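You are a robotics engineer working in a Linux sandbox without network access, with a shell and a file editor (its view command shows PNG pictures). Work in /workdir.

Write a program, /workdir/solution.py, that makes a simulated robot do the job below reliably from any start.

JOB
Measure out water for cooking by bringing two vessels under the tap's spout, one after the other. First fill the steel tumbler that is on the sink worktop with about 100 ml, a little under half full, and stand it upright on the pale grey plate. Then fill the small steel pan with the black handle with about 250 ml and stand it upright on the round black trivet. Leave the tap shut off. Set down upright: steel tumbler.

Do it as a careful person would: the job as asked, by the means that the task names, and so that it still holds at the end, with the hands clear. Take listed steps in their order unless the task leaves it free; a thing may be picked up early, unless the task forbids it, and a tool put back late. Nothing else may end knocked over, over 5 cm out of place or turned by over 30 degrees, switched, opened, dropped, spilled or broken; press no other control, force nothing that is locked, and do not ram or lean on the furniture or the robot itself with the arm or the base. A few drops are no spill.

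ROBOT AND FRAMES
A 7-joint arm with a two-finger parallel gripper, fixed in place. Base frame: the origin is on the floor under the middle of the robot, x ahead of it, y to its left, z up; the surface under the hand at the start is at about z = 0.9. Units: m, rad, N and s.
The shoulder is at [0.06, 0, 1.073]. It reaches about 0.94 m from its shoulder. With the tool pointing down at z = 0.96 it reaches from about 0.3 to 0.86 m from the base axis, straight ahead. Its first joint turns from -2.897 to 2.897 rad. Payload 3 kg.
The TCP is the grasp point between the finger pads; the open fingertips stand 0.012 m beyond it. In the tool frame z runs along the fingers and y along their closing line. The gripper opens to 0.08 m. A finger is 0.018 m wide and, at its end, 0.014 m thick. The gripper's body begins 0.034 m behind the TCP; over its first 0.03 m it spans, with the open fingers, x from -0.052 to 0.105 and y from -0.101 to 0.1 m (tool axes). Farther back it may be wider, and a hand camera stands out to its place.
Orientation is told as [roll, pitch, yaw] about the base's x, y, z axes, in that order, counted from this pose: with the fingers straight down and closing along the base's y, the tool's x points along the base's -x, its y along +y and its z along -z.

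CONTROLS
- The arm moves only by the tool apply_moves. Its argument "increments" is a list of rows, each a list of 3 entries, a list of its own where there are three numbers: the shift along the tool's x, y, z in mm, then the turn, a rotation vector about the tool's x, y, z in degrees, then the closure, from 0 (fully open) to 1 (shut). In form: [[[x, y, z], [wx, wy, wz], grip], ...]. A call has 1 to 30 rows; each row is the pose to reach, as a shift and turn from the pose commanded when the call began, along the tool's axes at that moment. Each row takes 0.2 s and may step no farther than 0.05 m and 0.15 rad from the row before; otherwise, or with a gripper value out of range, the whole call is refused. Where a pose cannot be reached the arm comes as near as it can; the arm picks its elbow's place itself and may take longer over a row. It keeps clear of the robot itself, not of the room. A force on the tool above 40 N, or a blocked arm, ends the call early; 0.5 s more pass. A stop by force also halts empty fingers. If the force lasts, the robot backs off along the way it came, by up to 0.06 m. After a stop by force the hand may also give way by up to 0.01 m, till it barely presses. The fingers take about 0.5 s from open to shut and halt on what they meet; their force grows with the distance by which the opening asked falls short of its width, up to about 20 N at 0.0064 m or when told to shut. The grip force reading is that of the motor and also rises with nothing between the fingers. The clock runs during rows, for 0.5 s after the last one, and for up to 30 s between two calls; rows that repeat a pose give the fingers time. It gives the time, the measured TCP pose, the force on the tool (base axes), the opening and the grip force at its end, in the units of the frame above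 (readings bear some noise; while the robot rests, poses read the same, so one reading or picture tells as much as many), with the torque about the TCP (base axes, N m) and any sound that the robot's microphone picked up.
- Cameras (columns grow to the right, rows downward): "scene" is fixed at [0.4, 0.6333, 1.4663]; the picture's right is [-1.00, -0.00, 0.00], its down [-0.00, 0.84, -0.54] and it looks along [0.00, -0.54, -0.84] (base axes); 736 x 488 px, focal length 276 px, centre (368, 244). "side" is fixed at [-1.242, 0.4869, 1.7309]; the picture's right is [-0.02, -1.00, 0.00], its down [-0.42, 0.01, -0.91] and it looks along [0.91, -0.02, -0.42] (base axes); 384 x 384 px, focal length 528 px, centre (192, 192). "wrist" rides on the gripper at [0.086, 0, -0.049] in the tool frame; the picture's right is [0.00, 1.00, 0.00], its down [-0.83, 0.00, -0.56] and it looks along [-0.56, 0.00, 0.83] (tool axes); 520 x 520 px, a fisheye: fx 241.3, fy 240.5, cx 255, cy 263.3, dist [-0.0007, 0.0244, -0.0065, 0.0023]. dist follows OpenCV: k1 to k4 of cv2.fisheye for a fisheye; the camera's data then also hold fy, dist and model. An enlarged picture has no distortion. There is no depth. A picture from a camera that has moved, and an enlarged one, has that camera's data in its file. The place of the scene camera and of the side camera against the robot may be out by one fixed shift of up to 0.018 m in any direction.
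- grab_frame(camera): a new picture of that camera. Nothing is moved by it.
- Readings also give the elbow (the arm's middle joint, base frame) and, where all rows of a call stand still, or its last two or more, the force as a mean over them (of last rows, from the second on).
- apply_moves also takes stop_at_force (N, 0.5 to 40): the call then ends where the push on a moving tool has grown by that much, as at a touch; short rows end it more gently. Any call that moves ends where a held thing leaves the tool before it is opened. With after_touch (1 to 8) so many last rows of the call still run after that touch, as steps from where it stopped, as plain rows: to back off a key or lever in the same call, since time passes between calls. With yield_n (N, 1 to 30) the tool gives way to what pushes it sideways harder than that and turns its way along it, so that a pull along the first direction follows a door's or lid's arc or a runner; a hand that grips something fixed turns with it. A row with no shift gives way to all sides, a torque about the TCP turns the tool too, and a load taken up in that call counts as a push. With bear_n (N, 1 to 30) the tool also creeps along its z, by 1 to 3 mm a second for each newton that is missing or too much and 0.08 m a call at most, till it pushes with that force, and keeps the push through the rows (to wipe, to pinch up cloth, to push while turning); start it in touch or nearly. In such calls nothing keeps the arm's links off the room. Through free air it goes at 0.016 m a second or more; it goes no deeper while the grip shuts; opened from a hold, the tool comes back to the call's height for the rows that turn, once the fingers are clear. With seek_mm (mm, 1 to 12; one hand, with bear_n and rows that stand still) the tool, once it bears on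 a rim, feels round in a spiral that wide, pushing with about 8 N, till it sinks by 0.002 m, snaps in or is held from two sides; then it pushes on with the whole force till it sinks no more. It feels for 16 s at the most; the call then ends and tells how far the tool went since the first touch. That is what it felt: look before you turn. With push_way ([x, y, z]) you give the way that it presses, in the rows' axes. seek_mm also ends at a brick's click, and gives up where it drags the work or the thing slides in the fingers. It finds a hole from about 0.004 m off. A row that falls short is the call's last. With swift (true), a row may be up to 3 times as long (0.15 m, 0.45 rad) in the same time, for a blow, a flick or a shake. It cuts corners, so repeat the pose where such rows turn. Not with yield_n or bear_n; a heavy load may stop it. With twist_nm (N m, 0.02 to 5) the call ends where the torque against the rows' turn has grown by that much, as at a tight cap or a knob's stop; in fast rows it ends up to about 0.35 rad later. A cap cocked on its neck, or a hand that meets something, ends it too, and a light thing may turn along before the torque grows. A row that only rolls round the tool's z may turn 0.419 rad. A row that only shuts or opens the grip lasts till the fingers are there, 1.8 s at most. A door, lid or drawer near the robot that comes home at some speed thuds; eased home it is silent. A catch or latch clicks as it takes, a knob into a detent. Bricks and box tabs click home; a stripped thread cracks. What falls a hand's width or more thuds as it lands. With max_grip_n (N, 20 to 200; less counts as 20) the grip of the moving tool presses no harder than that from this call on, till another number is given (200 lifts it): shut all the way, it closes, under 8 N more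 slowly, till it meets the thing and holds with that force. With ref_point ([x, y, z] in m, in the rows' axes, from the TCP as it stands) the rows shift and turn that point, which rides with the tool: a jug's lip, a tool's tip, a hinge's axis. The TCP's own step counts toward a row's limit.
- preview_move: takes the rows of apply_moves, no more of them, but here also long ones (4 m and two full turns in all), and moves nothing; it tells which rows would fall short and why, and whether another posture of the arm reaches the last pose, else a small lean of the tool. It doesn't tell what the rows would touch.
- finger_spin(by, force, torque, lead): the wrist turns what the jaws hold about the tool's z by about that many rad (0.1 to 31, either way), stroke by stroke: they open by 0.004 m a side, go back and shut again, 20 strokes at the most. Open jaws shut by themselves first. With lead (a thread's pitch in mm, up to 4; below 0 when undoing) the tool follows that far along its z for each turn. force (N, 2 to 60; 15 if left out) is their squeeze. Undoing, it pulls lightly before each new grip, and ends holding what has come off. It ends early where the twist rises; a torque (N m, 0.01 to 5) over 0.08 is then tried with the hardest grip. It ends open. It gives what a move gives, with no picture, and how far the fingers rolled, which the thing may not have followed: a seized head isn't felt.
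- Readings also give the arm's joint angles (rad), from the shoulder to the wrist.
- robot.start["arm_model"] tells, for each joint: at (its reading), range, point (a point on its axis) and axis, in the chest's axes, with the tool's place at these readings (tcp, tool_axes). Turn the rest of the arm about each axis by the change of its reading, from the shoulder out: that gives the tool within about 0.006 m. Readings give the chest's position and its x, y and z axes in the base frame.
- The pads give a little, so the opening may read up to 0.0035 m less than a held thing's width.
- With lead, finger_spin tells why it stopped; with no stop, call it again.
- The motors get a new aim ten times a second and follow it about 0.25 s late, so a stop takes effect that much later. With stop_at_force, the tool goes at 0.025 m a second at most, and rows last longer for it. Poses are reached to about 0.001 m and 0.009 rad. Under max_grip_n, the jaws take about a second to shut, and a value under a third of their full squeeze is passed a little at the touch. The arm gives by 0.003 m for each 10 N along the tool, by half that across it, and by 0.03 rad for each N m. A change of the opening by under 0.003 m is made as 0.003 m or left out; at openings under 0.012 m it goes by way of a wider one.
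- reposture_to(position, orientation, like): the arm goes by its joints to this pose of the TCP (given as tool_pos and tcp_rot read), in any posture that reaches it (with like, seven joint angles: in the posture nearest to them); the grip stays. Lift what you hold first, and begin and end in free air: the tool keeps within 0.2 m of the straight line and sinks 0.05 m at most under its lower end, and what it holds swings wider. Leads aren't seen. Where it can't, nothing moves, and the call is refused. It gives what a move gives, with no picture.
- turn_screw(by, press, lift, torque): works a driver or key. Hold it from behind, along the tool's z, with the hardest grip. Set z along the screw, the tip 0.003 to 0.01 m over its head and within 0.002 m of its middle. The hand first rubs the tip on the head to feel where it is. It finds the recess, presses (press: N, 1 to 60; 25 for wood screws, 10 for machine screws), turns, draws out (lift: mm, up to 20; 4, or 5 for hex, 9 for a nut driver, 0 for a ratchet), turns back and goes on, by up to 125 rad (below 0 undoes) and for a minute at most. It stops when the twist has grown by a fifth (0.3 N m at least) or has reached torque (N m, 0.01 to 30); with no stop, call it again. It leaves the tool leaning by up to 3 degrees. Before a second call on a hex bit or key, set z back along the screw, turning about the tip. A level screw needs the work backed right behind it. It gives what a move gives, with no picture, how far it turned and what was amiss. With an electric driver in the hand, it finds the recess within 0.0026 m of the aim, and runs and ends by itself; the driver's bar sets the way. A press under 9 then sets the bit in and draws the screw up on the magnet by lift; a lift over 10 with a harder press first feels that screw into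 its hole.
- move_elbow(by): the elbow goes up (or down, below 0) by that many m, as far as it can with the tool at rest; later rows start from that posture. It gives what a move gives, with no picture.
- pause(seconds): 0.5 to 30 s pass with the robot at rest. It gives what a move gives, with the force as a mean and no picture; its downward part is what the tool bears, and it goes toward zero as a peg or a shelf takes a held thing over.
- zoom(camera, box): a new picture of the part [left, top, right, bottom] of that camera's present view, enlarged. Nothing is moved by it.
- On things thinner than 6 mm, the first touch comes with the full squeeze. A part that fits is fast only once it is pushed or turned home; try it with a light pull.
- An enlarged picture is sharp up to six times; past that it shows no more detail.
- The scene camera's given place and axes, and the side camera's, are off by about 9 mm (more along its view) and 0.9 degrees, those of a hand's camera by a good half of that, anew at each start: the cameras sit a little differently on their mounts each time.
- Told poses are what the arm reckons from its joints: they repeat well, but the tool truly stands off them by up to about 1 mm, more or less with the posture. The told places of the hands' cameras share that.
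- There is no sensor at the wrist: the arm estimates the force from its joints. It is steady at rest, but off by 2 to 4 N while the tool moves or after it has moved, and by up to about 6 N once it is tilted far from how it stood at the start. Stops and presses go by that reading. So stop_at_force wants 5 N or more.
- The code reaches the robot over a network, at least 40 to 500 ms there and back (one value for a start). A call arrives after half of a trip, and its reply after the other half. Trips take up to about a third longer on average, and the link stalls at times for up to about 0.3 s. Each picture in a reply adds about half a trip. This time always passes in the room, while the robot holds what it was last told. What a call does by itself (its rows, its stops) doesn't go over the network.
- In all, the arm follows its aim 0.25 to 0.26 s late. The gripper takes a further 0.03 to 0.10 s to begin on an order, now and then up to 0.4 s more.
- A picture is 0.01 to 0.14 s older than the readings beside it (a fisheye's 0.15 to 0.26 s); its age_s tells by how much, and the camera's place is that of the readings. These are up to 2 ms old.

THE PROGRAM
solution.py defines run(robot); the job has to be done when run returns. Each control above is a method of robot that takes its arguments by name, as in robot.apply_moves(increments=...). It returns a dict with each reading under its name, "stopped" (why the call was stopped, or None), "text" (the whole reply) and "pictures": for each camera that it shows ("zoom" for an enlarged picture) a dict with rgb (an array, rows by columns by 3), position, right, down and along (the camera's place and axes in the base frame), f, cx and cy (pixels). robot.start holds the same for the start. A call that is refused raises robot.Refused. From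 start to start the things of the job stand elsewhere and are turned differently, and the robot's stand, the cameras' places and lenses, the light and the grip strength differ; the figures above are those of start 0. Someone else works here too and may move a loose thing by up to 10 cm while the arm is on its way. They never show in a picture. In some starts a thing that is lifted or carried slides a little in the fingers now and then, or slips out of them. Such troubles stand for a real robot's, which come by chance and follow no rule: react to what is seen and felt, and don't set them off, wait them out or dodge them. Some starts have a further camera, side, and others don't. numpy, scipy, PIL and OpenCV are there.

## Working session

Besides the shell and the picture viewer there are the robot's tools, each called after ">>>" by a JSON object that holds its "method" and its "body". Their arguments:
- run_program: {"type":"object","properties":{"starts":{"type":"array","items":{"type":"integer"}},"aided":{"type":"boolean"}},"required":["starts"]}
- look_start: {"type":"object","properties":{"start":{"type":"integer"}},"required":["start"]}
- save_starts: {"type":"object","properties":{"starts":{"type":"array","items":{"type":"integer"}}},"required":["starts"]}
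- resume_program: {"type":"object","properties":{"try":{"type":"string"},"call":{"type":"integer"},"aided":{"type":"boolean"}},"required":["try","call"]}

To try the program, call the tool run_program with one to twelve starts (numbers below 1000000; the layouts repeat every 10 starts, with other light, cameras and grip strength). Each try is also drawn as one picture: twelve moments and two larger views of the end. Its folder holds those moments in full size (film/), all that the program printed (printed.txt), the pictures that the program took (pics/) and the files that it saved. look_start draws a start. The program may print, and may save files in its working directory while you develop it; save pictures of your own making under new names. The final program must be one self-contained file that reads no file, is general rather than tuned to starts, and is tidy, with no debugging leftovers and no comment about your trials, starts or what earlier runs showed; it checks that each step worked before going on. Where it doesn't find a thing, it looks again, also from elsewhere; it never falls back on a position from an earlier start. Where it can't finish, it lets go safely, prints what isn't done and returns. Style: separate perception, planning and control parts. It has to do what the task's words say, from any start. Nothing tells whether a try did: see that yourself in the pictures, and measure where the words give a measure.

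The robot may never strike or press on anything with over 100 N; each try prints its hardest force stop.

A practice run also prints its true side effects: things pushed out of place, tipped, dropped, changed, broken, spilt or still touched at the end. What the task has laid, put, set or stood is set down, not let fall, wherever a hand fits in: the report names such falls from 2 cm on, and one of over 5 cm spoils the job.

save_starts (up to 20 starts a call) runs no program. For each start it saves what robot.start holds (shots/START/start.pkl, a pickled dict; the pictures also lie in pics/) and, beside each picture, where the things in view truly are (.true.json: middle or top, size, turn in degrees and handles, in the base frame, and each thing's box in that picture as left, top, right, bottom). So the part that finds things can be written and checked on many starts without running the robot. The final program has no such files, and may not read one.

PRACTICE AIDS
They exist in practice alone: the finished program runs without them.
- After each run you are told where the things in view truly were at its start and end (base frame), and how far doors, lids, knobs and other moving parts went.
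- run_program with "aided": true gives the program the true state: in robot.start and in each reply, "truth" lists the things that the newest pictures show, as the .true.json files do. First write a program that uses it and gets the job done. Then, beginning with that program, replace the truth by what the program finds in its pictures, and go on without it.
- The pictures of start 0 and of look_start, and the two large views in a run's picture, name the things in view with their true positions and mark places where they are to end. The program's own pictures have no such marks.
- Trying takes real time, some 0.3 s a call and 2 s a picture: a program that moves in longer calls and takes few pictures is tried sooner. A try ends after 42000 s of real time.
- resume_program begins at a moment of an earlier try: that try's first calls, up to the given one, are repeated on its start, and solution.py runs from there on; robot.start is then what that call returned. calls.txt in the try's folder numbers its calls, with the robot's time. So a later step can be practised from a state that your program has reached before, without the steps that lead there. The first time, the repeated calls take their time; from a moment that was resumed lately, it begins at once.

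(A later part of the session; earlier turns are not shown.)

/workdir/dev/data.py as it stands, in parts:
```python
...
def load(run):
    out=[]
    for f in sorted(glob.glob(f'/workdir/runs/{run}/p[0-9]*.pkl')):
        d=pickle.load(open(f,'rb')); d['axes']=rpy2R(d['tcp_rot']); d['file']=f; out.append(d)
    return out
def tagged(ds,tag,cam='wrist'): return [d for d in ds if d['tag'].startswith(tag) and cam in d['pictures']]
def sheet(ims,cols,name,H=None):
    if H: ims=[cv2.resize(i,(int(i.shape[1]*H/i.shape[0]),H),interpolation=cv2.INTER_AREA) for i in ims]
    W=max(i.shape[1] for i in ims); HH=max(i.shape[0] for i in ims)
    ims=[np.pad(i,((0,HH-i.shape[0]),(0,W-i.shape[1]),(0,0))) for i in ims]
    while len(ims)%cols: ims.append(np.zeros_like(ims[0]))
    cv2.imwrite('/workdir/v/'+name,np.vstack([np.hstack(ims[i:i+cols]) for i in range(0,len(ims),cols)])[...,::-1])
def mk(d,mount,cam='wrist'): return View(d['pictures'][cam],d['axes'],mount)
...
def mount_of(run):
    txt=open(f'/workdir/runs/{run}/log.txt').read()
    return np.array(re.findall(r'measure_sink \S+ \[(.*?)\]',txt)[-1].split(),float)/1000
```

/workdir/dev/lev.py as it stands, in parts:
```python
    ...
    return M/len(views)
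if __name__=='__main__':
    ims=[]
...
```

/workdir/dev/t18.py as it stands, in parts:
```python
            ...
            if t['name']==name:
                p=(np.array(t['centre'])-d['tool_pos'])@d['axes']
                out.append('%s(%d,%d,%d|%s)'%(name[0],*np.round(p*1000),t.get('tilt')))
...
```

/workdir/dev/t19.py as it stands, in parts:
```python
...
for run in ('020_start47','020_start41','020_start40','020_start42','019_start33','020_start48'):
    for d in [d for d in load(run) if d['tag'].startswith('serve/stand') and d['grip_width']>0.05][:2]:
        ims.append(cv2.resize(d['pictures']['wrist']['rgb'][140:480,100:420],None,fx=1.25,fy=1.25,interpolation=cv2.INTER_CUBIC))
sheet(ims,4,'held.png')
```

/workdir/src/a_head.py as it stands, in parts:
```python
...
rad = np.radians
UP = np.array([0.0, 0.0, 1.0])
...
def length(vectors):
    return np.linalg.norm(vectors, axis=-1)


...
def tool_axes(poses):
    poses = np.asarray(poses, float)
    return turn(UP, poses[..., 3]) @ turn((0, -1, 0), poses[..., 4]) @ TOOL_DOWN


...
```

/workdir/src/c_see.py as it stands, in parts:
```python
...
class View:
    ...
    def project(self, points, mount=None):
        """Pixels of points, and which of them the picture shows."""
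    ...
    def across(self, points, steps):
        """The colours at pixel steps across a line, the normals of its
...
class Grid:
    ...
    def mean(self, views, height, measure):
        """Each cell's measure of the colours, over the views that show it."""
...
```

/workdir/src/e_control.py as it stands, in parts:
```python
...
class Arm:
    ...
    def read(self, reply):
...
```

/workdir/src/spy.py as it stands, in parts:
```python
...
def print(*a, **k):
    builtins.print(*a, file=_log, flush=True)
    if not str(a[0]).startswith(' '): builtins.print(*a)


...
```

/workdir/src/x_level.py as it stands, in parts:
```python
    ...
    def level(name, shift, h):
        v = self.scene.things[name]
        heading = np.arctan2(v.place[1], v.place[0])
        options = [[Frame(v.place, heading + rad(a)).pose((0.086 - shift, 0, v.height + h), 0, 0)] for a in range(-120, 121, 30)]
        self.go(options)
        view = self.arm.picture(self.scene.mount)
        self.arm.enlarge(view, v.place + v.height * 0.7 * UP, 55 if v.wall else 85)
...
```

```bash
cd /workdir; for d in runs/021_*; do echo == $d; grep -E "LEAN|plan cost|Stopped|approach broke|flank|follow steel|searched" $d/log.txt | cut -c1-150 | sed -n '/LEAN/,$p'; done | head -190
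```

```text
== runs/021_start11
   LEAN 25 0.075
   plan cost 24.2 clear 0.030 at [32, 2, 39] swivel 0.15 end -0.10 [0.646 0.096 0.975] [99. 25.] [ 0.15  0.28 -0.1   1.98  0.55  1.01 -2.  ] top 1.171
   follow steel tumbler [0.6441 0.099  0.9   ] -0.0 0.83
   follow steel tumbler [0.6452 0.1002 0.9   ] 0.2 0.74
   flank -1.0 53.6
   flank 0.0 23.9
   plan cost 38.8 clear 0.009 at [23, 1, 42] swivel 0.45 end -0.40 [ 0.586 -0.193  0.97 ] [20. 50.] [-0.02  0.08 -0.4   2.37  1.61  0.59 -2.15] top 1.
   plan cost 67.0 clear -0.000 at [29, 0, 42] swivel 0.45 end 0.16 [0.601 0.327 0.98 ] [119.  25.] [ 0.3   0.37  0.16  1.84  0.45  1.02 -1.88] top 1.0
   plan cost 77.0 clear -0.005 at [26, 0, 42] swivel 0.12 end -0.04 [0.646 0.097 0.975] [109.  25.] [ 0.09  0.31 -0.04  1.91  0.49  1.1  -2.11] top 1.
   follow steel tumbler [0.6464 0.0985 0.9   ] 109.5 0.78
   LEAN 16 0.078
   plan cost 12.1 clear 0.032 at [32, 2, 39] swivel 0.08 end -0.02 [0.647 0.096 0.978] [99. 16.] [ 0.11  0.25 -0.02  1.99  0.35  0.94 -1.84] top 1.105
   follow steel tumbler [0.6458 0.0992 0.9   ] 109.2 0.87
   follow steel tumbler [0.6457 0.0994 0.9   ] 109.5 0.83
   follow steel tumbler [0.6481 0.0972 0.9   ] 109.4 0.52
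   searched steel tumbler [0.6478 0.0965 0.9   ] -1.1 0.51
   approach broke steel tumbler 3 False False
   plan cost 12.1 clear 0.030 at [32, 2, 39] swivel 0.03 end 0.00 [0.646 0.096 0.978] [99. 16.] [ 0.1   0.25  0.    1.99  0.35  0.94 -1.84] top 1.088
   follow steel tumbler [0.6457 0.099  0.9   ] 109.0 0.81
   follow steel tumbler [0.6459 0.0999 0.9   ] 109.3 0.85
   follow steel tumbler [0.6476 0.0972 0.9   ] 109.6 0.48
   searched steel tumbler [0.6478 0.0974 0.9   ] 0.4 0.48
   plan cost 38.1 clear 0.002 at [23, 1, 42] swivel 0.45 end -0.38 [ 0.588 -0.196  0.97 ] [40. 50.] [-0.15  0.16 -0.38  2.27  1.3   0.9  -2.19] top 1.
   plan cost 69.2 clear -0.000 at [29, 0, 42] swivel 0.53 end 0.19 [0.601 0.328 0.983] [129.  16.] [ 0.31  0.38  0.19  1.8   0.24  1.04 -1.89] top 1.0
   plan cost 77.5 clear -0.005 at [26, 0, 42] swivel 0.16 end -0.01 [0.646 0.097 0.978] [99. 16.] [ 0.11  0.25 -0.01  1.99  0.35  0.94 -1.84] top 1.11
   follow steel tumbler [0.6464 0.0977 0.9   ] 98.6 0.83
   LEAN 7 0.074
   plan cost 15.3 clear 0.031 at [32, 2, 40] swivel 0.01 end 0.01 [0.647 0.095 0.974] [99.  7.] [ 0.12  0.25  0.01  2.01  0.15  0.9  -1.69] top 1.088
   follow steel tumbler [0.6463 0.0976 0.9   ] 99.0 0.83
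   follow steel tumbler [0.6464 0.0983 0.9   ] 99.1 0.87
   follow steel tumbler [0.6445 0.0983 0.9   ] 99.1 0.5
   searched steel tumbler [0.6462 0.0958 0.9   ] 3.5 0.43
   approach broke steel tumbler 3 False False
   plan cost 15.0 clear 0.031 at [32, 2, 40] swivel 0.03 end 0.02 [0.647 0.095 0.974] [99.  7.] [ 0.11  0.25  0.02  2.01  0.15  0.89 -1.68] top 1.096
   follow steel tumbler [0.6459 0.098  0.9   ] 98.9 0.82
   follow steel tumbler [0.6465 0.0987 0.9   ] 98.8 0.83
   follow steel tumbler [0.6448 0.0991 0.9   ] 98.8 0.45
   searched steel tumbler [0.6463 0.0963 0.9   ] 2.3 0.44
   plan cost 38.6 clear -0.001 at [23, 1, 42] swivel 0.43 end -0.37 [ 0.588 -0.196  0.97 ] [40. 50.] [-0.17  0.16 -0.37  2.27  1.3   0.9  -2.19] top 1
   plan cost 66.2 clear -0.000 at [29, 0, 42] swivel 0.46 end 0.22 [0.6   0.328 0.979] [109.   7.] [ 0.32  0.34  0.22  1.88  0.06  0.91 -1.41] top 1.1
   plan cost 74.8 clear -0.005 at [26, 0, 42] swivel 0.19 end -0.04 [0.644 0.098 0.974] [19.  7.] [ 0.2   0.19 -0.04  2.12  0.04  0.71 -0.19] top 1.07
   follow steel tumbler [0.6451 0.0995 0.9   ] 18.2 0.93
   LEAN -3 0.079
   plan cost 9.5 clear 0.047 at [29, 2, 39] swivel 0.02 end 0.00 [0.642 0.1   0.979] [-11.  -3.] [0.16 0.25 0.   1.98 0.02 0.96 0.35] top 1.157
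   follow steel tumbler [0.6461 0.0998 0.9   ] 18.3 0.85
   follow steel tumbler [0.6463 0.1001 0.9   ] 17.7 0.86
   follow steel tumbler [0.6481 0.0998 0.9   ] 17.7 0.64
   plan cost 1073.6 clear -0.010 at [23, 1, 42] swivel 0.59 end -0.55 [ 0.586 -0.191  0.97 ] [10. 50.] [ 0.2   0.08 -0.55  2.38  1.82  0.44 -2.17] top
Stopped: no clear way for the arm
   plan cost 62.8 clear -0.005 at [26, 0, 42] swivel 0.08 end 0.03 [0.645 0.099 0.979] [ 9. -3.] [ 0.14  0.26  0.03  1.96 -0.01  0.97  0.02] top 1.037
== runs/021_start12
   LEAN 25 0.075
   plan cost 34.9 clear 0.019 at [32, 2, 39] swivel 0.07 end 0.05 [0.453 0.514 0.975] [139.  25.] [ 0.77  0.41  0.05  1.78  0.49  1.02 -1.88] top 1.16
   follow steel tumbler [0.4518 0.5151 0.9   ] -0.3 0.86
   follow steel tumbler [0.4501 0.5168 0.9   ] 1.0 0.79
   flank 0.0 30.8
   flank 0.0 20.5
   plan cost 33.0 clear 0.009 at [23, 1, 42] swivel 0.24 end -0.19 [0.626 0.278 0.97 ] [85. 50.] [ 0.49  0.31 -0.19  2.05  1.29  0.89 -2.1 ] top 1.056
   plan cost 62.7 clear -0.000 at [29, 0, 42] swivel 0.27 end 0.27 [0.264 0.656 0.98 ] [158.  25.] [ 0.95  0.54  0.27  1.6   0.35  1.05 -1.76] top 1.0
   plan cost 84.0 clear -0.005 at [26, 0, 42] swivel 0.23 end 0.10 [0.453 0.516 0.975] [159.  25.] [ 0.73  0.49  0.1   1.63  0.38  1.22 -2.12] top 1.1
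   follow steel tumbler [0.4503 0.5164 0.9   ] 158.9 0.85
   LEAN 16 0.078
   plan cost 23.7 clear 0.019 at [32, 2, 39] swivel 0.10 end 0.08 [0.453 0.514 0.978] [139.  16.] [ 0.79  0.39  0.08  1.79  0.3   0.98 -1.74] top 1.11
   follow steel tumbler [0.4503 0.5165 0.9   ] 159.1 0.87
   follow steel tumbler [0.4538 0.5134 0.9   ] 159.1 0.09
   searched steel tumbler [0.4471 0.5843 0.9   ] -0.2 0.75
   approach broke steel tumbler 2 True True
   plan cost 15.8 clear 0.039 at [29, 2, 29] swivel 0.08 end 0.04 [0.447 0.581 0.978] [93. 16.] [ 0.92  0.45  0.04  1.76  0.23  0.72 -0.82] top 1.100
   follow steel tumbler [0.448  0.5822 0.9   ] 0.1 0.87
   follow steel tumbler [0.4479 0.583  0.9   ] -0.5 0.93
   follow steel tumbler [0.4478 0.5849 0.9   ] -0.0 0.46
   searched steel tumbler [0.4597 0.545  0.9   ] 0.3 0.4
   approach broke steel tumbler 3 False False
   plan cost 13.5 clear 0.039 at [29, 2, 29] swivel 0.03 end 0.03 [0.448 0.58  0.978] [92. 16.] [ 0.93  0.44  0.03  1.77  0.24  0.72 -0.82] top 1.088
   follow steel tumbler [0.4477 0.5822 0.9   ] 0.1 0.87
   follow steel tumbler [0.4479 0.5828 0.9   ] 0.4 0.94
   follow steel tumbler [0.4493 0.5799 0.9   ] -0.2 0.45
   searched steel tumbler [0.4504 0.5786 0.9   ] -3.0 0.42
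   plan cost 38.0 clear 0.002 at [23, 1, 42] swivel 0.27 end -0.23 [0.622 0.279 0.97 ] [65. 50.] [ 0.63  0.24 -0.23  2.16  1.58  0.57 -2.05] top 1.028
   plan cost 65.7 clear -0.000 at [29, 0, 42] swivel 0.28 end 0.28 [0.264 0.656 0.983] [148.  16.] [ 0.98  0.49  0.28  1.66  0.18  0.96 -1.47] top 1.1
   plan cost 78.9 clear -0.005 at [26, 0, 42] swivel 0.23 end 0.03 [0.448 0.58  0.978] [92. 16.] [ 0.93  0.44  0.03  1.77  0.24  0.72 -0.82] top 1.073
   follow steel tumbler [0.4489 0.583  0.9   ] 92.2 0.89
   LEAN 7 0.074
   plan cost 17.4 clear 0.028 at [32, 2, 31] swivel 0.05 end -0.01 [0.448 0.58  0.974] [82.  7.] [ 0.98  0.49 -0.01  1.66  0.08  0.88 -0.51] top 1.112
   follow steel tumbler [0.4485 0.5828 0.9   ] 92.0 0.89
   follow steel tumbler [0.4486 0.5837 0.9   ] 91.9 0.88
   follow steel tumbler [0.4482 0.5849 0.9   ] 92.1 0.59
   plan cost 42.1 clear -0.001 at [23, 1, 42] swivel 0.37 end -0.31 [0.624 0.278 0.97 ] [75. 50.] [ 0.65  0.28 -0.31  2.12  1.44  0.75 -2.07] top 1.02
   plan cost 64.3 clear -0.000 at [29, 0, 42] swivel 0.42 end 0.11 [0.263 0.656 0.979] [138.   7.] [ 1.16  0.49  0.11  1.65  0.08  0.96 -1.21] top 1.0
   plan cost 90.1 clear -0.005 at [26, 0, 42] swivel 0.14 end -0.14 [0.447 0.582 0.974] [63.  7.] [ 1.1   0.49 -0.14  1.67  0.1   0.86 -0.17] top 1.06
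   follow steel tumbler [0.4481 0.5825 0.9   ] 62.4 0.95
   LEAN -3 0.079
   plan cost 37.5 clear 0.017 at [32, 2, 32] swivel 0.13 end -0.11 [0.447 0.58  0.979] [62. -3.] [ 1.07  0.58 -0.11  1.47  0.06  1.15 -0.14] top 1.176
   follow steel tumbler [0.4483 0.5823 0.9   ] 62.2 0.92
   follow steel tumbler [0.4485 0.5832 0.9   ] 62.5 0.9
   follow steel tumbler [0.4489 0.5842 0.9   ] 62.5 0.72
   plan cost 1064.5 clear -0.010 at [23, 1, 42] swivel 0.56 end -0.46 [0.626 0.278 0.97 ] [85. 50.] [ 0.73  0.34 -0.46  2.05  1.35  0.95 -2.12] top 1.
Stopped: no clear way for the arm
   plan cost 122.6 clear -0.005 at [26, 0, 42] swivel 0.18 end -0.12 [0.447 0.582 0.979] [52. -3.] [ 1.08  0.58 -0.12  1.46  0.08  1.15  0.03] top 1.0
== runs/021_start13
   LEAN 25 0.075
   plan cost 33.7 clear 0.027 at [32, 2, 39] swivel 0.15 end -0.08 [0.654 0.074 0.975] [97. 25.] [ 0.09  0.29 -0.08  1.95  0.55  1.02 -1.99] top 1.183
   follow steel tumbler [0.653  0.0772 0.9   ] -0.2 0.76
   follow steel tumbler [0.6529 0.079  0.9   ] -0.3 0.8
   flank 0.0 15.7
   flank 0.0 24.4
   plan cost 37.0 clear 0.009 at [23, 1, 42] swivel 0.41 end -0.36 [ 0.588 -0.243  0.97 ] [10. 50.] [-0.11  0.13 -0.36  2.31  1.7   0.51 -2.13] top 1.
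   plan cost 67.3 clear -0.000 at [29, 0, 42] swivel 0.36 end 0.33 [0.599 0.276 0.98 ] [45. 25.] [ 0.14  0.16  0.33  2.27  0.27  0.31 -0.56] top 1.071
   plan cost 73.9 clear -0.005 at [26, 0, 42] swivel 0.29 end 0.18 [0.651 0.077 0.975] [57. 25.] [-0.09  0.17  0.18  2.19  0.59  0.58 -1.37] top 1.048
   follow steel tumbler [0.6533 0.0785 0.9   ] 57.1 0.84
   LEAN 16 0.078
   plan cost 25.5 clear 0.027 at [32, 2, 39] swivel 0.16 end 0.16 [0.654 0.075 0.978] [97. 16.] [-0.09  0.27  0.16  1.98  0.3   0.94 -1.81] top 1.095
   follow steel tumbler [0.6532 0.0779 0.9   ] 57.8 0.77
   follow steel tumbler [0.6531 0.079  0.9   ] 57.8 0.78
   follow steel tumbler [0.6548 0.0822 0.9   ] 57.7 0.36
   searched steel tumbler [0.6433 0.1282 0.9   ] 1.0 0.57
   approach broke steel tumbler 3 False False
   plan cost 25.5 clear 0.026 at [32, 2, 39] swivel 0.16 end 0.16 [0.653 0.076 0.978] [97. 16.] [-0.09  0.27  0.16  1.98  0.29  0.94 -1.81] top 1.088
   follow steel tumbler [0.6536 0.0781 0.9   ] 58.2 0.78
   follow steel tumbler [0.6532 0.0794 0.9   ] 58.3 0.8
   follow steel tumbler [0.6531 0.0854 0.9   ] 58.0 0.38
   searched steel tumbler [0.6443 0.1199 0.9   ] 0.5 0.57
   plan cost 37.0 clear 0.002 at [23, 1, 42] swivel 0.29 end -0.20 [ 0.59  -0.248  0.97 ] [40. 50.] [-0.42  0.22 -0.2   2.16  1.22  0.96 -2.18] top 1.
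   plan cost 69.8 clear -0.000 at [29, 0, 42] swivel 0.35 end 0.31 [0.603 0.275 0.983] [125.  16.] [ 0.12  0.32  0.31  1.9   0.21  1.01 -1.88] top 1.0
   plan cost 77.5 clear -0.005 at [26, 0, 42] swivel 0.29 end 0.12 [0.651 0.077 0.978] [47. 16.] [-0.02  0.17  0.12  2.17  0.28  0.61 -0.93] top 1.062
   follow steel tumbler [0.6541 0.0794 0.9   ] 46.8 0.86
   LEAN 7 0.074
   plan cost 17.2 clear 0.029 at [29, 2, 35] swivel 0.15 end 0.15 [0.651 0.08  0.974] [-3.  7.] [-0.    0.21  0.15  2.1  -0.08  0.72  0.25] top 1.110
   follow steel tumbler [0.6548 0.0792 0.9   ] 47.0 0.94
   follow steel tumbler [0.6551 0.0795 0.9   ] 47.0 0.84
   follow steel tumbler [0.6528 0.0802 0.9   ] 47.0 0.46
   searched steel tumbler [0.6531 0.0802 0.9   ] -0.0 0.44
   approach broke steel tumbler 3 False False
   plan cost 13.7 clear 0.029 at [29, 2, 35] swivel 0.14 end 0.13 [0.652 0.08  0.974] [-3.  7.] [ 0.01  0.21  0.13  2.1  -0.08  0.72  0.25] top 1.084
   follow steel tumbler [0.6548 0.0791 0.9   ] 46.9 0.95
   follow steel tumbler [0.6551 0.0793 0.9   ] 46.9 0.84
   follow steel tumbler [0.6527 0.0802 0.9   ] 46.9 0.37
   searched steel tumbler [0.653  0.0794 0.9   ] 0.0 0.39
   plan cost 49.2 clear -0.001 at [23, 1, 42] swivel 0.29 end -0.26 [ 0.587 -0.241  0.97 ] [-0. 50.] [-0.15  0.13 -0.26  2.3   1.92  0.35 -2.18] top 1
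   plan cost 69.5 clear -0.000 at [29, 0, 42] swivel 0.33 end 0.24 [0.602 0.276 0.979] [115.   7.] [ 0.22  0.28  0.24  1.95  0.07  0.91 -1.6 ] top 1.0
   plan cost 72.7 clear -0.005 at [26, 0, 42] swivel 0.25 end 0.06 [0.653 0.078 0.974] [37.  7.] [ 0.06  0.21  0.06  2.09  0.07  0.74 -0.58] top 1.066
   follow steel tumbler [0.6552 0.0782 0.9   ] 36.9 0.91
   LEAN -3 0.079
   plan cost 9.6 clear 0.044 at [29, 2, 39] swivel 0.08 end 0.08 [0.652 0.078 0.979] [ 7. -3.] [ 0.06  0.27  0.08  1.95 -0.02  0.98  0.03] top 1.181
   follow steel tumbler [0.655 0.078 0.9  ] 36.3 0.92
   follow steel tumbler [0.6554 0.078  0.9   ] 36.1 0.91
   follow steel tumbler [0.6574 0.0784 0.9   ] 36.3 0.47
   searched steel tumbler [0.6193 0.0837 0.9   ] -0.2 0.28
   approach broke steel tumbler 3 False False
   plan cost 8.1 clear 0.044 at [29, 2, 39] swivel 0.08 end 0.08 [0.652 0.078 0.979] [ 7. -3.] [ 0.06  0.27  0.08  1.95 -0.02  0.98  0.03] top 1.089
   follow steel tumbler [0.655  0.0777 0.9   ] 36.0 0.91
   follow steel tumbler [0.6556 0.0779 0.9   ] 36.1 0.88
   follow steel tumbler [0.6576 0.0785 0.9   ] 36.2 0.5
   searched steel tumbler [0.6198 0.0838 0.9   ] 0.1 0.27
   plan cost 1058.6 clear -0.010 at [23, 1, 42] swivel 0.38 end -0.32 [ 0.589 -0.246  0.97 ] [30. 50.] [-0.27  0.18 -0.32  2.24  1.37  0.82 -2.15] top
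Stopped: no clear way for the arm
   plan cost 63.5 clear -0.005 at [26, 0, 42] swivel 0.08 end 0.08 [0.653 0.078 0.979] [ 7. -3.] [ 0.06  0.27  0.08  1.94 -0.02  0.98  0.03] top 1.046
== runs/021_start15
   LEAN 25 0.075
   plan cost 24.0 clear 0.030 at [29, 2, 29] swivel 0.09 end 0.09 [0.434 0.591 0.975] [104.  25.] [ 0.88  0.44  0.09  1.81  0.48  0.66 -1.2 ] top 1.20
   follow steel tumbler [0.4335 0.5932 0.9   ] 0.3 0.83
   follow steel tumbler [0.4338 0.5937 0.9   ] -0.8 0.33
   searched steel tumbler [0.4218 0.5397 0.9   ] -0.8 0.75
   approach broke steel tumbler 2 True True
   plan cost 86.1 clear 0.004 at [32, 2, 39] swivel 0.16 end 0.16 [0.424 0.538 0.975] [142.  25.] [ 0.73  0.42  0.16  1.77  0.44  1.01 -1.85] top 1.16
   follow steel tumbler [0.4222 0.5391 0.9   ] -1.2 0.79
   follow steel tumbler [0.4213 0.54   0.9   ] -1.1 0.76
   flank 0.0 15.6
   flank 0.0 12.8
   plan cost 37.2 clear 0.009 at [23, 1, 42] swivel 0.20 end -0.14 [0.624 0.279 0.97 ] [75. 50.] [ 0.49  0.27 -0.14  2.12  1.41  0.72 -2.07] top 1.084
   plan cost 63.4 clear -0.000 at [29, 0, 42] swivel 0.25 end 0.25 [0.264 0.655 0.98 ] [148.  25.] [ 0.97  0.49  0.25  1.69  0.39  0.94 -1.63] top 1.1
   plan cost 112.7 clear -0.005 at [26, 0, 42] swivel 0.24 end 0.15 [0.424 0.539 0.975] [162.  25.] [ 0.74  0.5   0.15  1.62  0.35  1.21 -2.1 ] top 1.
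   follow steel tumbler [0.4221 0.5384 0.9   ] 162.0 0.81
   LEAN 16 0.078
   plan cost 51.0 clear 0.017 at [29, 2, 35] swivel 0.15 end 0.03 [0.42  0.536 0.978] [42. 16.] [ 0.96  0.28  0.03  2.03 -0.15  0.56  0.37] top 1.177
   follow steel tumbler [0.4209 0.5388 0.9   ] 161.3 0.93
   follow steel tumbler [0.4214 0.5394 0.9   ] 161.3 0.89
   follow steel tumbler [0.4192 0.5382 0.9   ] 159.3 0.35
   searched steel tumbler [0.4067 0.641  0.9   ] -0.1 0.51
   approach broke steel tumbler 3 False False
   plan cost 37.1 clear 0.017 at [29, 2, 35] swivel 0.05 end 0.04 [0.419 0.537 0.978] [42. 16.] [ 0.95  0.29  0.04  2.03 -0.15  0.56  0.37] top 1.088
   follow steel tumbler [0.4215 0.5394 0.9   ] 160.9 0.92
   follow steel tumbler [0.4214 0.5394 0.9   ] 161.1 0.9
   follow steel tumbler [0.4186 0.5372 0.9   ] 160.9 0.39
   searched steel tumbler [0.4196 0.5599 0.9   ] -0.1 0.45
   plan cost 44.7 clear 0.002 at [23, 1, 42] swivel 0.22 end -0.16 [0.622 0.279 0.97 ] [65. 50.] [ 0.56  0.24 -0.16  2.16  1.57  0.56 -2.05] top 1.027
   plan cost 65.6 clear -0.000 at [29, 0, 42] swivel 0.26 end 0.25 [0.263 0.654 0.983] [138.  16.] [ 1.    0.46  0.25  1.71  0.19  0.88 -1.31] top 1.0
   plan cost 91.8 clear -0.005 at [26, 0, 42] swivel 0.19 end -0.14 [0.42  0.537 0.978] [52. 16.] [ 1.12  0.28 -0.14  2.04  0.03  0.54  0.06] top 1.05
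   follow steel tumbler [0.421  0.5392 0.9   ] 52.0 0.9
```

```bash
cd /workdir/dev; cat > t20.py <<'EOF'
exec(open('data.py').read())
WALL=((0.0265,0.0),(0.034,0.085))
def contour(wall, camera):
    (foot, _), (mouth, height) = wall
    spread = np.arccos(min((foot + (mouth - foot) * camera[2] / height) / length(camera[:2]), 1))
    toward = np.arctan2(camera[1], camera[0])
    radii, heights = np.linspace(*wall, 30).T
    flanks = [radii[:, None] * level(toward + side * spread) + heights[:, None] * UP for side in (-1, 1)]
    return flanks[0][::-1], foot * level(toward + spread * np.linspace(-1, 1, 30)), flanks[1]
def score(view,tcp,point,lean,wall=WALL):
    axes=view.tool@tool_axes([0,0,0,0,rad(lean)]).T
    camera=(view.position-tcp)@axes+point
    s=[]
    for line in contour(wall,camera):
        colours=view.across(tcp+(line-point)@axes.T,np.array([-1.5,1.5,4.5,7.5]))[0]
        s.append(np.minimum(length(np.diff(colours,axis=1)),0.15).mean(0)/0.15)
    s=np.array(s)
    return s
def fit(view,tcp,wall=WALL):
    c=[((x,0,z),l) for l in np.arange(-12,31,1.5) for z in np.arange(0.071,0.0831,0.003) for x in np.arange(-0.009,0.0031,0.002)]
    S=np.array([score(view,tcp,np.array(p),l,wall) for p,l in c])
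    sc=(S[:,:,0]-S[:,:,2])@[0.25,0.5,0.25]
    return c,sc
def truth_hold(d):
    t=[t for t in d['truth'] if t['name']=='steel tumbler']
    if not t: return None
    t=t[0]; return (np.array(t['centre'])-d['tool_pos'])@d['axes'],t.get('tilt')
if __name__=='__main__':
  ims=[]
  for run in sys.argv[1:]:
    m=mount_of(run); txt=open(f'/workdir/runs/{run}/log.txt').read()
    for d in load(run):
        if not (0.058<d['grip_width']<0.073) or 'wrist' not in d['pictures']: continue
        n=int(d['file'][-7:-4]); L=re.findall(r'LEAN (\S+) (\S+)',txt[:txt.index('  #%d '%n)]); L=L[-1] if L else ('25','')
        v=mk(d,m); tcp=np.array(d['tool_pos']); t0=time.time()
        c,sc=fit(v,tcp); k=sc.argmax(); p,l=c[k]
        other=max(s for (pp,ll),s in zip(c,sc) if abs(ll-l)>5)
        cen=(np.array([0,0,0.047])-p)@tool_axes([0,0,0,0,rad(l)])
        th=truth_hold(d)
        print(run,n,'true',L,'got lean %.1f'%l,np.round(p,3),'score %.2f other %.2f'%(sc[k],other),'centre',np.round(cen*1000),th and np.round(th[0]*1000),'%.1fs'%(time.time()-t0))
        axes=v.tool@tool_axes([0,0,0,0,rad(l)]).T
        im=cv2.resize(v.lens['rgb'],None,fx=2,fy=2,interpolation=cv2.INTER_CUBIC)
        for line in contour(WALL,(v.position-tcp)@axes+p):
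            for a in v.project(tcp+(line-p)@axes.T)[0]: cv2.circle(im,tuple(((a+.5)*2).astype(int).tolist()),1,(255,255,0),-1)
        ims.append(im[300:900,270:770])
  sheet(ims[:12],4,'held.png',H=480)
EOF
python3 t20.py 021_start11 021_start12 021_start13 021_start15 020_start47
```

```text
021_start11 22 true ('25', '0.075') got lean 25.5 [-0.001  0.     0.074] score 0.71 other 0.52 centre [11.  0. 25.] [10. -0. 26.] 0.5s
021_start11 24 true ('25', '0.075') got lean 28.5 [-0.003  0.     0.074] score 0.46 other 0.43 centre [10.  0. 25.] [11. -1. 27.] 0.5s
021_start11 26 true ('25', '0.075') got lean 25.5 [-0.001  0.     0.074] score 0.63 other 0.53 centre [11.  0. 25.] [11. -0. 26.] 0.4s
021_start11 49 true ('16', '0.078') got lean 15.0 [-0.001  0.     0.077] score 0.74 other 0.71 centre [ 7.  0. 29.] [ 7. -1. 30.] 0.4s
021_start11 51 true ('16', '0.078') got lean 19.5 [-0.003  0.     0.074] score 0.46 other 0.36 centre [ 6.  0. 26.] [ 7.  0. 30.] 0.5s
021_start11 53 true ('16', '0.078') got lean 15.0 [0.001 0.    0.074] score 0.68 other 0.61 centre [ 8.  0. 26.] [ 8. -0. 30.] 0.4s
021_start11 76 true ('7', '0.074') got lean 4.5 [-0.001  0.     0.074] score 0.72 other 0.67 centre [ 1.  0. 27.] [ 1. -0. 28.] 0.4s
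021_start11 78 true ('7', '0.074') got lean 9.0 [-0.003  0.     0.071] score 0.56 other 0.50 centre [ 1.  0. 24.] [ 1. -1. 28.] 0.4s
021_start11 80 true ('7', '0.074') got lean 7.5 [-0.003  0.     0.071] score 0.68 other 0.59 centre [ 0.  0. 24.] [ 1. -1. 28.] 0.5s
021_start11 96 true ('-3', '0.079') got lean -3.0 [-0.003  0.     0.08 ] score 0.40 other 0.28 centre [-5.  0. 33.] [-5. -1. 32.] 0.5s
021_start12 22 true ('25', '0.075') got lean 25.5 [-0.001  0.     0.071] score 0.72 other 0.66 centre [ 9.  0. 22.] [10. -0. 27.] 0.5s
021_start12 24 true ('25', '0.075') got lean 25.5 [-0.001  0.     0.071] score 0.46 other 0.43 centre [ 9.  0. 22.] [10.  0. 27.] 0.5s
021_start12 26 true ('25', '0.075') got lean 25.5 [-0.003  0.     0.074] score 0.54 other 0.51 centre [ 9.  0. 26.] [10.  0. 26.] 0.5s
021_start12 54 true ('16', '0.078') got lean 18.0 [-0.003  0.     0.074] score 0.63 other 0.62 centre [ 5.  0. 27.] [ 6. -1. 31.] 0.5s
021_start12 56 true ('16', '0.078') got lean 16.5 [-0.005  0.     0.08 ] score 0.65 other 0.56 centre [ 5.  0. 33.] [ 6. -1. 30.] 0.5s
021_start12 58 true ('16', '0.078') got lean 10.5 [0.001 0.    0.08 ] score 0.72 other 0.71 centre [ 7.  0. 32.] [ 6. -1. 30.] 0.5s
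021_start12 74 true ('7', '0.074') got lean 6.0 [0.001 0.    0.071] score 0.65 other 0.55 centre [ 4.  0. 24.] [ 2. -0. 27.] 0.4s
021_start12 76 true ('7', '0.074') got lean 4.5 [0.003 0.    0.071] score 0.46 other 0.42 centre [ 5.  0. 24.] [ 2.  0. 27.] 0.4s
021_start12 78 true ('7', '0.074') got lean 6.0 [0.001 0.    0.071] score 0.77 other 0.69 centre [ 4.  0. 24.] [ 3. -0. 27.] 0.5s
021_start12 94 true ('-3', '0.079') got lean -6.0 [-0.001  0.     0.083] score 0.41 other 0.37 centre [-5.  0. 36.] [-4. -0. 32.] 0.5s
021_start13 22 true ('25', '0.075') got lean 25.5 [-0.003  0.     0.074] score 0.66 other 0.56 centre [ 9.  0. 26.] [ 9. -0. 27.] 0.5s
021_start13 24 true ('25', '0.075') got lean 27.0 [-0.003  0.     0.071] score 0.61 other 0.44 centre [ 8.  0. 23.] [ 9.  1. 27.] 0.5s
021_start13 26 true ('25', '0.075') got lean 25.5 [-0.003  0.     0.074] score 0.67 other 0.56 centre [ 9.  0. 26.] [ 9.  0. 27.] 0.5s
021_start13 49 true ('16', '0.078') got lean 16.5 [-0.003  0.     0.077] score 0.74 other 0.61 centre [ 6.  0. 30.] [ 5. -0. 31.] 0.5s
021_start13 51 true ('16', '0.078') got lean 16.5 [-0.005  0.     0.077] score 0.47 other 0.38 centre [ 4.  0. 30.] [ 5. -0. 31.] 0.5s
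021_start13 54 true ('16', '0.078') got lean 18.0 [-0.003  0.     0.074] score 0.62 other 0.59 centre [ 5.  0. 27.] [ 5. -1. 31.] 0.5s
021_start13 77 true ('7', '0.074') got lean 3.0 [-0.001  0.     0.077] score 0.56 other 0.37 centre [ 1.  0. 30.] [ 1.  0. 27.] 0.5s
021_start13 79 true ('7', '0.074') got lean 7.5 [-0.001  0.     0.071] score 0.77 other 0.65 centre [ 2.  0. 24.] [ 1.  1. 27.] 0.5s
021_start13 82 true ('7', '0.074') got lean 7.5 [-0.001  0.     0.071] score 0.64 other 0.55 centre [ 2.  0. 24.] [ 1. -1. 27.] 0.5s
021_start13 105 true ('-3', '0.079') got lean 0.0 [-0.003  0.     0.071] score 0.43 other 0.36 centre [-3.  0. 24.] [-4.  1. 31.] 0.5s
021_start15 26 true ('25', '0.075') got lean 25.5 [-0.003  0.     0.074] score 0.60 other 0.51 centre [ 9.  0. 26.] [ 9. -1. 27.] 0.5s
021_start15 28 true ('25', '0.075') got lean 25.5 [-0.003  0.     0.074] score 0.37 other 0.30 centre [ 9.  0. 26.] [ 8.  0. 27.] 0.5s
021_start15 30 true ('25', '0.075') got lean 24.0 [-0.001  0.     0.074] score 0.58 other 0.51 centre [10.  0. 25.] [ 9. -0. 27.] 0.5s
021_start15 53 true ('16', '0.078') got lean 16.5 [-0.005  0.     0.08 ] score 0.61 other 0.55 centre [ 5.  0. 33.] [ 5.  0. 30.] 0.5s
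021_start15 55 true ('16', '0.078') got lean 19.5 [-0.007  0.     0.077] score 0.61 other 0.58 centre [ 3.  0. 31.] [ 5. -0. 30.] 0.5s
021_start15 57 true ('16', '0.078') got lean 16.5 [-0.003  0.     0.077] score 0.61 other 0.56 centre [ 6.  0. 30.] [ 5. -0. 32.] 0.5s
021_start15 80 true ('7', '0.074') got lean 7.5 [-0.005  0.     0.077] score 0.55 other 0.51 centre [-1.  0. 30.] [-0.  0. 27.] 0.5s
021_start15 82 true ('7', '0.074') got lean 4.5 [0.001 0.    0.071] score 0.41 other 0.41 centre [ 3.  0. 24.] [ 0.  0. 28.] 0.5s
021_start15 84 true ('7', '0.074') got lean 3.0 [0.001 0.    0.074] score 0.55 other 0.53 centre [ 2.  0. 27.] [ 0. -0. 28.] 0.5s
021_start15 100 true ('-3', '0.079') got lean 1.5 [-0.001  0.     0.071] score 0.27 other 0.23 centre [-0.  0. 24.] [-3.  0. 33.] 0.5s
020_start47 48 true ('25', '') got lean 13.5 [0.001 0.    0.074] score 0.53 other 0.44 centre [ 7.  0. 26.] [ 6. -1. 31.] 0.5s
020_start47 50 true ('25', '') got lean 12.0 [0.001 0.    0.074] score 0.61 other 0.49 centre [ 7.  0. 26.] [ 6. -0. 31.] 0.5s
```

View /workdir/v/held.png

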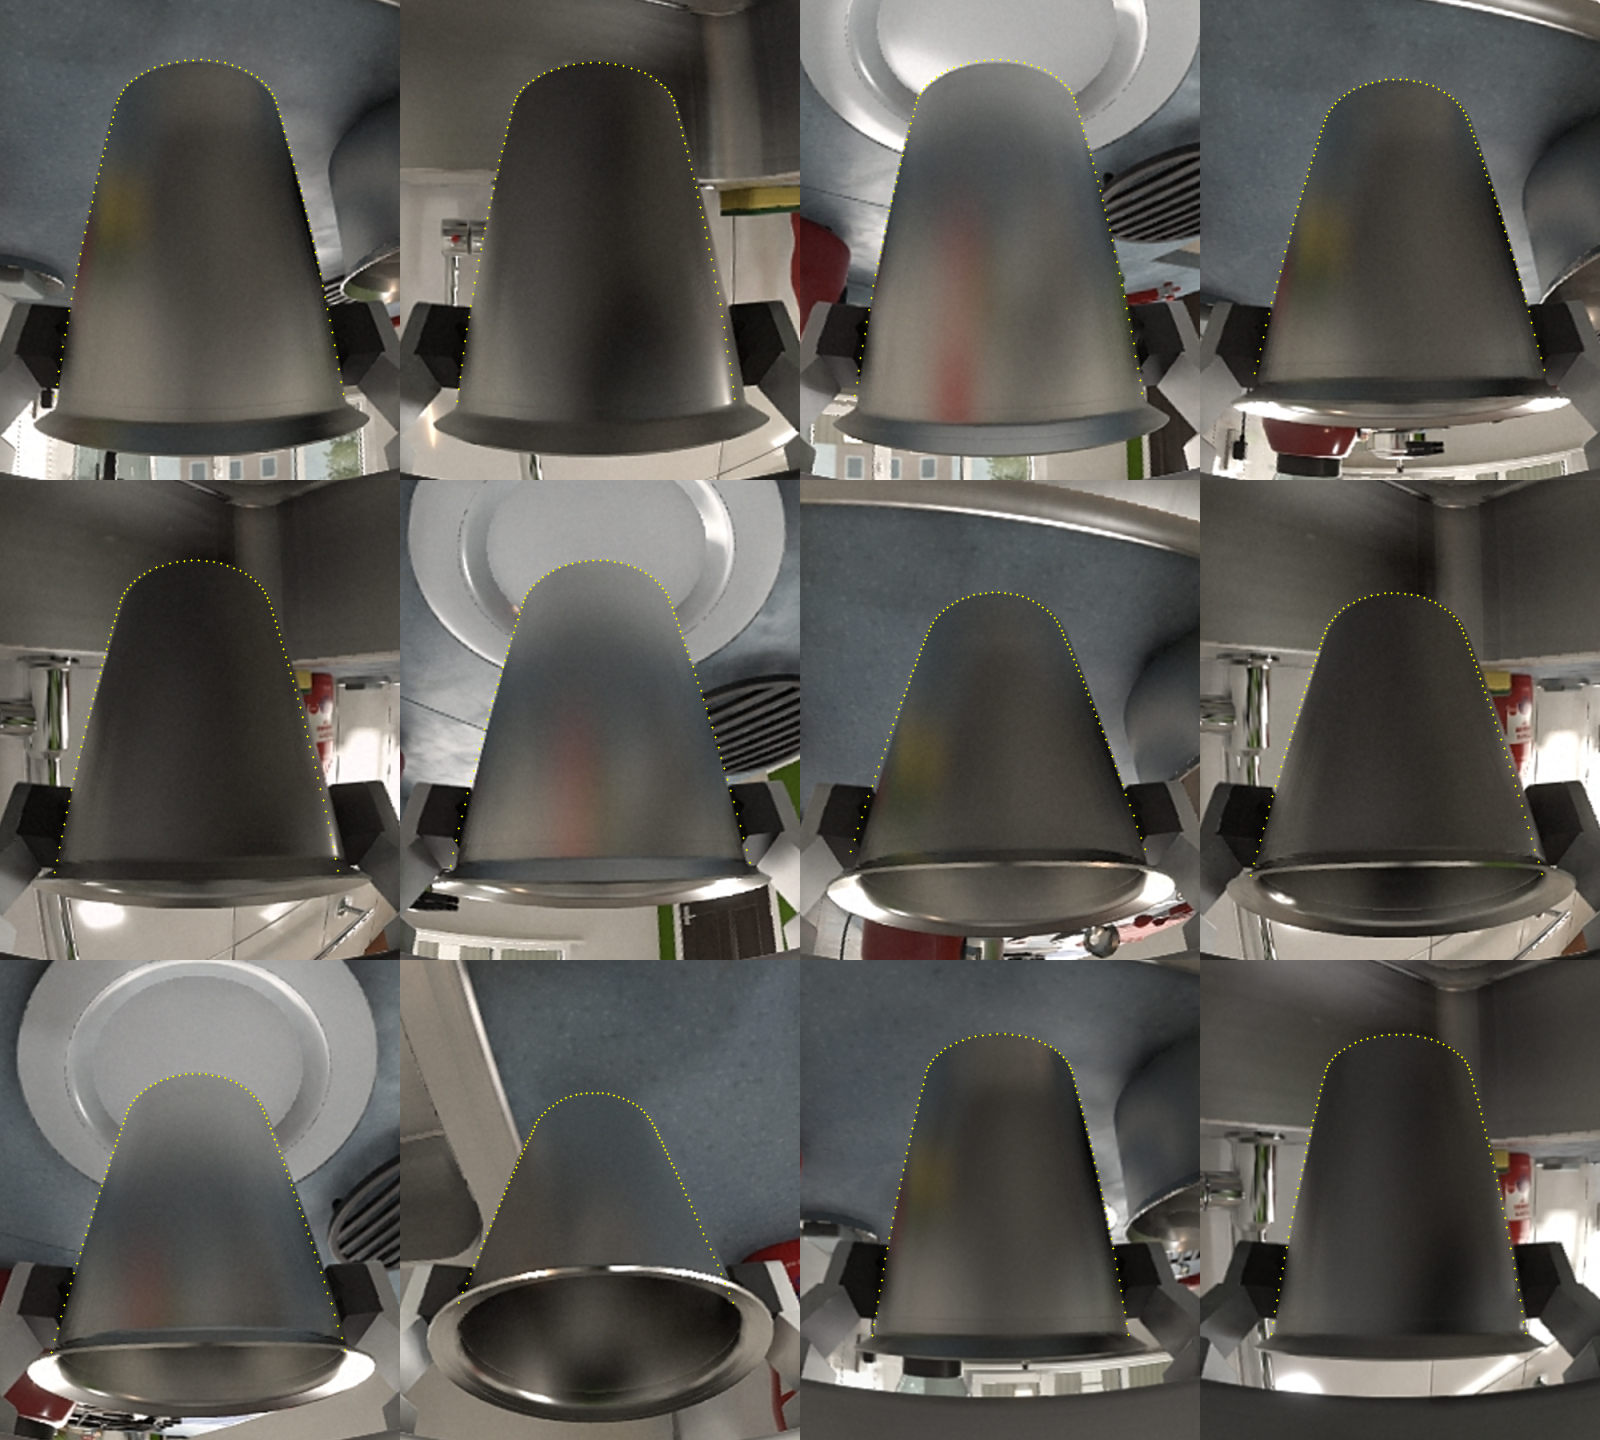

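```bash
cd /workdir/dev; cat > t21.py <<'EOF'
src=open('t20.py').read().split("if __name__")[0]; exec(src)
data=[]
for run in sorted(glob.glob('/workdir/runs/01[89]_*')+glob.glob('/workdir/runs/02[01]_*')):
    run=run.split('/')[-1]
    try: m=mount_of(run)
    except Exception: continue
    txt=open(f'/workdir/runs/{run}/log.txt').read()
    for d in load(run):
        if not (0.058<d['grip_width']<0.073) or 'wrist' not in d['pictures']: continue
        n=int(d['file'][-7:-4]); L=re.findall(r'LEAN (\S+) (\S+)',txt[:txt.index('  #%d '%n)]); L=float(L[-1][0]) if L else 25.
        if run=='020_start47': L=12
        data.append((run,n,L,mk(d,m),np.array(d['tool_pos'])))
print(len(data))
for wall in (((0.0265,0.0),(0.034,0.085)),((0.0269,0.0),(0.034,0.085))):
  leans=np.arange(-12,31,1.0); xs=np.arange(-0.007,0.0031,0.002)
  S=np.array([[[score(v,tcp,np.array((x,0,0.075)),l,wall) for x in xs] for l in leans] for _,_,_,v,tcp in data])
  T=np.array([d[2] for d in data])
  for nm,w in (('even',[1/3]*3),('foot',[.25,.5,.25]),('foot only',[0,1,0])):
   for inner in (0,1):
    sc=(S[...,0]-inner*S[...,2])@w
    for xn,sel in (('all x',slice(None)),('x -3..-1',slice(2,4)),('x -3',slice(2,3))):
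        s=sc[:,:,sel].max(2); e=leans[s.argmax(1)]-T
        print(wall[0][0],nm,inner,xn,'mean %.1f sd %.1f max %.1f'%(e.mean(),e.std(),np.abs(e).max()),'nominal max %.1f'%np.abs(e[T==25]).max(),'min score %.2f'%s.max(1).min())
EOF
python3 t21.py
```

```text
80
0.0265 even 0 all x mean 1.0 sd 2.1 max 5.0 nominal max 5.0 min score 0.65
0.0265 even 0 x -3..-1 mean 0.2 sd 1.3 max 3.0 nominal max 3.0 min score 0.65
0.0265 even 0 x -3 mean 0.9 sd 1.3 max 5.0 nominal max 3.0 min score 0.63
0.0265 even 1 all x mean -0.7 sd 2.1 max 6.0 nominal max 6.0 min score 0.28
0.0265 even 1 x -3..-1 mean -0.3 sd 1.5 max 4.0 nominal max 4.0 min score 0.24
0.0265 even 1 x -3 mean 0.9 sd 1.3 max 5.0 nominal max 3.0 min score 0.23
0.0265 foot 0 all x mean 0.9 sd 2.0 max 5.0 nominal max 5.0 min score 0.59
0.0265 foot 0 x -3..-1 mean 0.0 sd 1.3 max 3.0 nominal max 3.0 min score 0.59
0.0265 foot 0 x -3 mean 0.8 sd 1.2 max 5.0 nominal max 3.0 min score 0.58
0.0265 foot 1 all x mean -0.7 sd 2.3 max 6.0 nominal max 6.0 min score 0.28
0.0265 foot 1 x -3..-1 mean -0.3 sd 1.5 max 4.0 nominal max 4.0 min score 0.28
0.0265 foot 1 x -3 mean 0.8 sd 1.3 max 5.0 nominal max 3.0 min score 0.25
0.0265 foot only 0 all x mean 1.0 sd 4.8 max 31.0 nominal max 7.0 min score 0.52
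0.0265 foot only 0 x -3..-1 mean 0.2 sd 3.7 max 31.0 nominal max 4.0 min score 0.51
0.0265 foot only 0 x -3 mean 1.0 sd 3.8 max 33.0 nominal max 3.0 min score 0.51
0.0265 foot only 1 all x mean 1.2 sd 4.4 max 28.0 nominal max 6.0 min score 0.19
0.0265 foot only 1 x -3..-1 mean -0.2 sd 1.5 max 4.0 nominal max 4.0 min score 0.19
0.0265 foot only 1 x -3 mean 0.6 sd 1.3 max 5.0 nominal max 2.0 min score 0.19
0.0269 even 0 all x mean 0.2 sd 1.9 max 5.0 nominal max 5.0 min score 0.65
0.0269 even 0 x -3..-1 mean -0.5 sd 1.2 max 4.0 nominal max 4.0 min score 0.65
0.0269 even 0 x -3 mean 0.2 sd 1.2 max 4.0 nominal max 3.0 min score 0.63
0.0269 even 1 all x mean -1.1 sd 2.1 max 6.0 nominal max 6.0 min score 0.27
0.0269 even 1 x -3..-1 mean -0.7 sd 1.4 max 4.0 nominal max 4.0 min score 0.24
0.0269 even 1 x -3 mean 0.3 sd 1.2 max 4.0 nominal max 3.0 min score 0.24
0.0269 foot 0 all x mean 0.4 sd 1.9 max 5.0 nominal max 5.0 min score 0.60
0.0269 foot 0 x -3..-1 mean -0.4 sd 1.3 max 4.0 nominal max 4.0 min score 0.60
0.0269 foot 0 x -3 mean 0.2 sd 1.2 max 4.0 nominal max 3.0 min score 0.59
0.0269 foot 1 all x mean -1.1 sd 2.0 max 6.0 nominal max 6.0 min score 0.28
0.0269 foot 1 x -3..-1 mean -0.8 sd 1.4 max 4.0 nominal max 4.0 min score 0.28
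0.0269 foot 1 x -3 mean 0.2 sd 1.2 max 4.0 nominal max 3.0 min score 0.22
0.0269 foot only 0 all x mean 0.0 sd 4.8 max 29.0 nominal max 8.0 min score 0.52
0.0269 foot only 0 x -3..-1 mean -0.5 sd 3.9 max 32.0 nominal max 4.0 min score 0.51
0.0269 foot only 0 x -3 mean 0.5 sd 3.8 max 33.0 nominal max 3.0 min score 0.51
0.0269 foot only 1 all x mean 0.6 sd 4.9 max 32.0 nominal max 7.0 min score 0.21
0.0269 foot only 1 x -3..-1 mean -0.2 sd 3.9 max 32.0 nominal max 4.0 min score 0.21
0.0269 foot only 1 x -3 mean 0.1 sd 1.2 max 4.0 nominal max 3.0 min score 0.15
```

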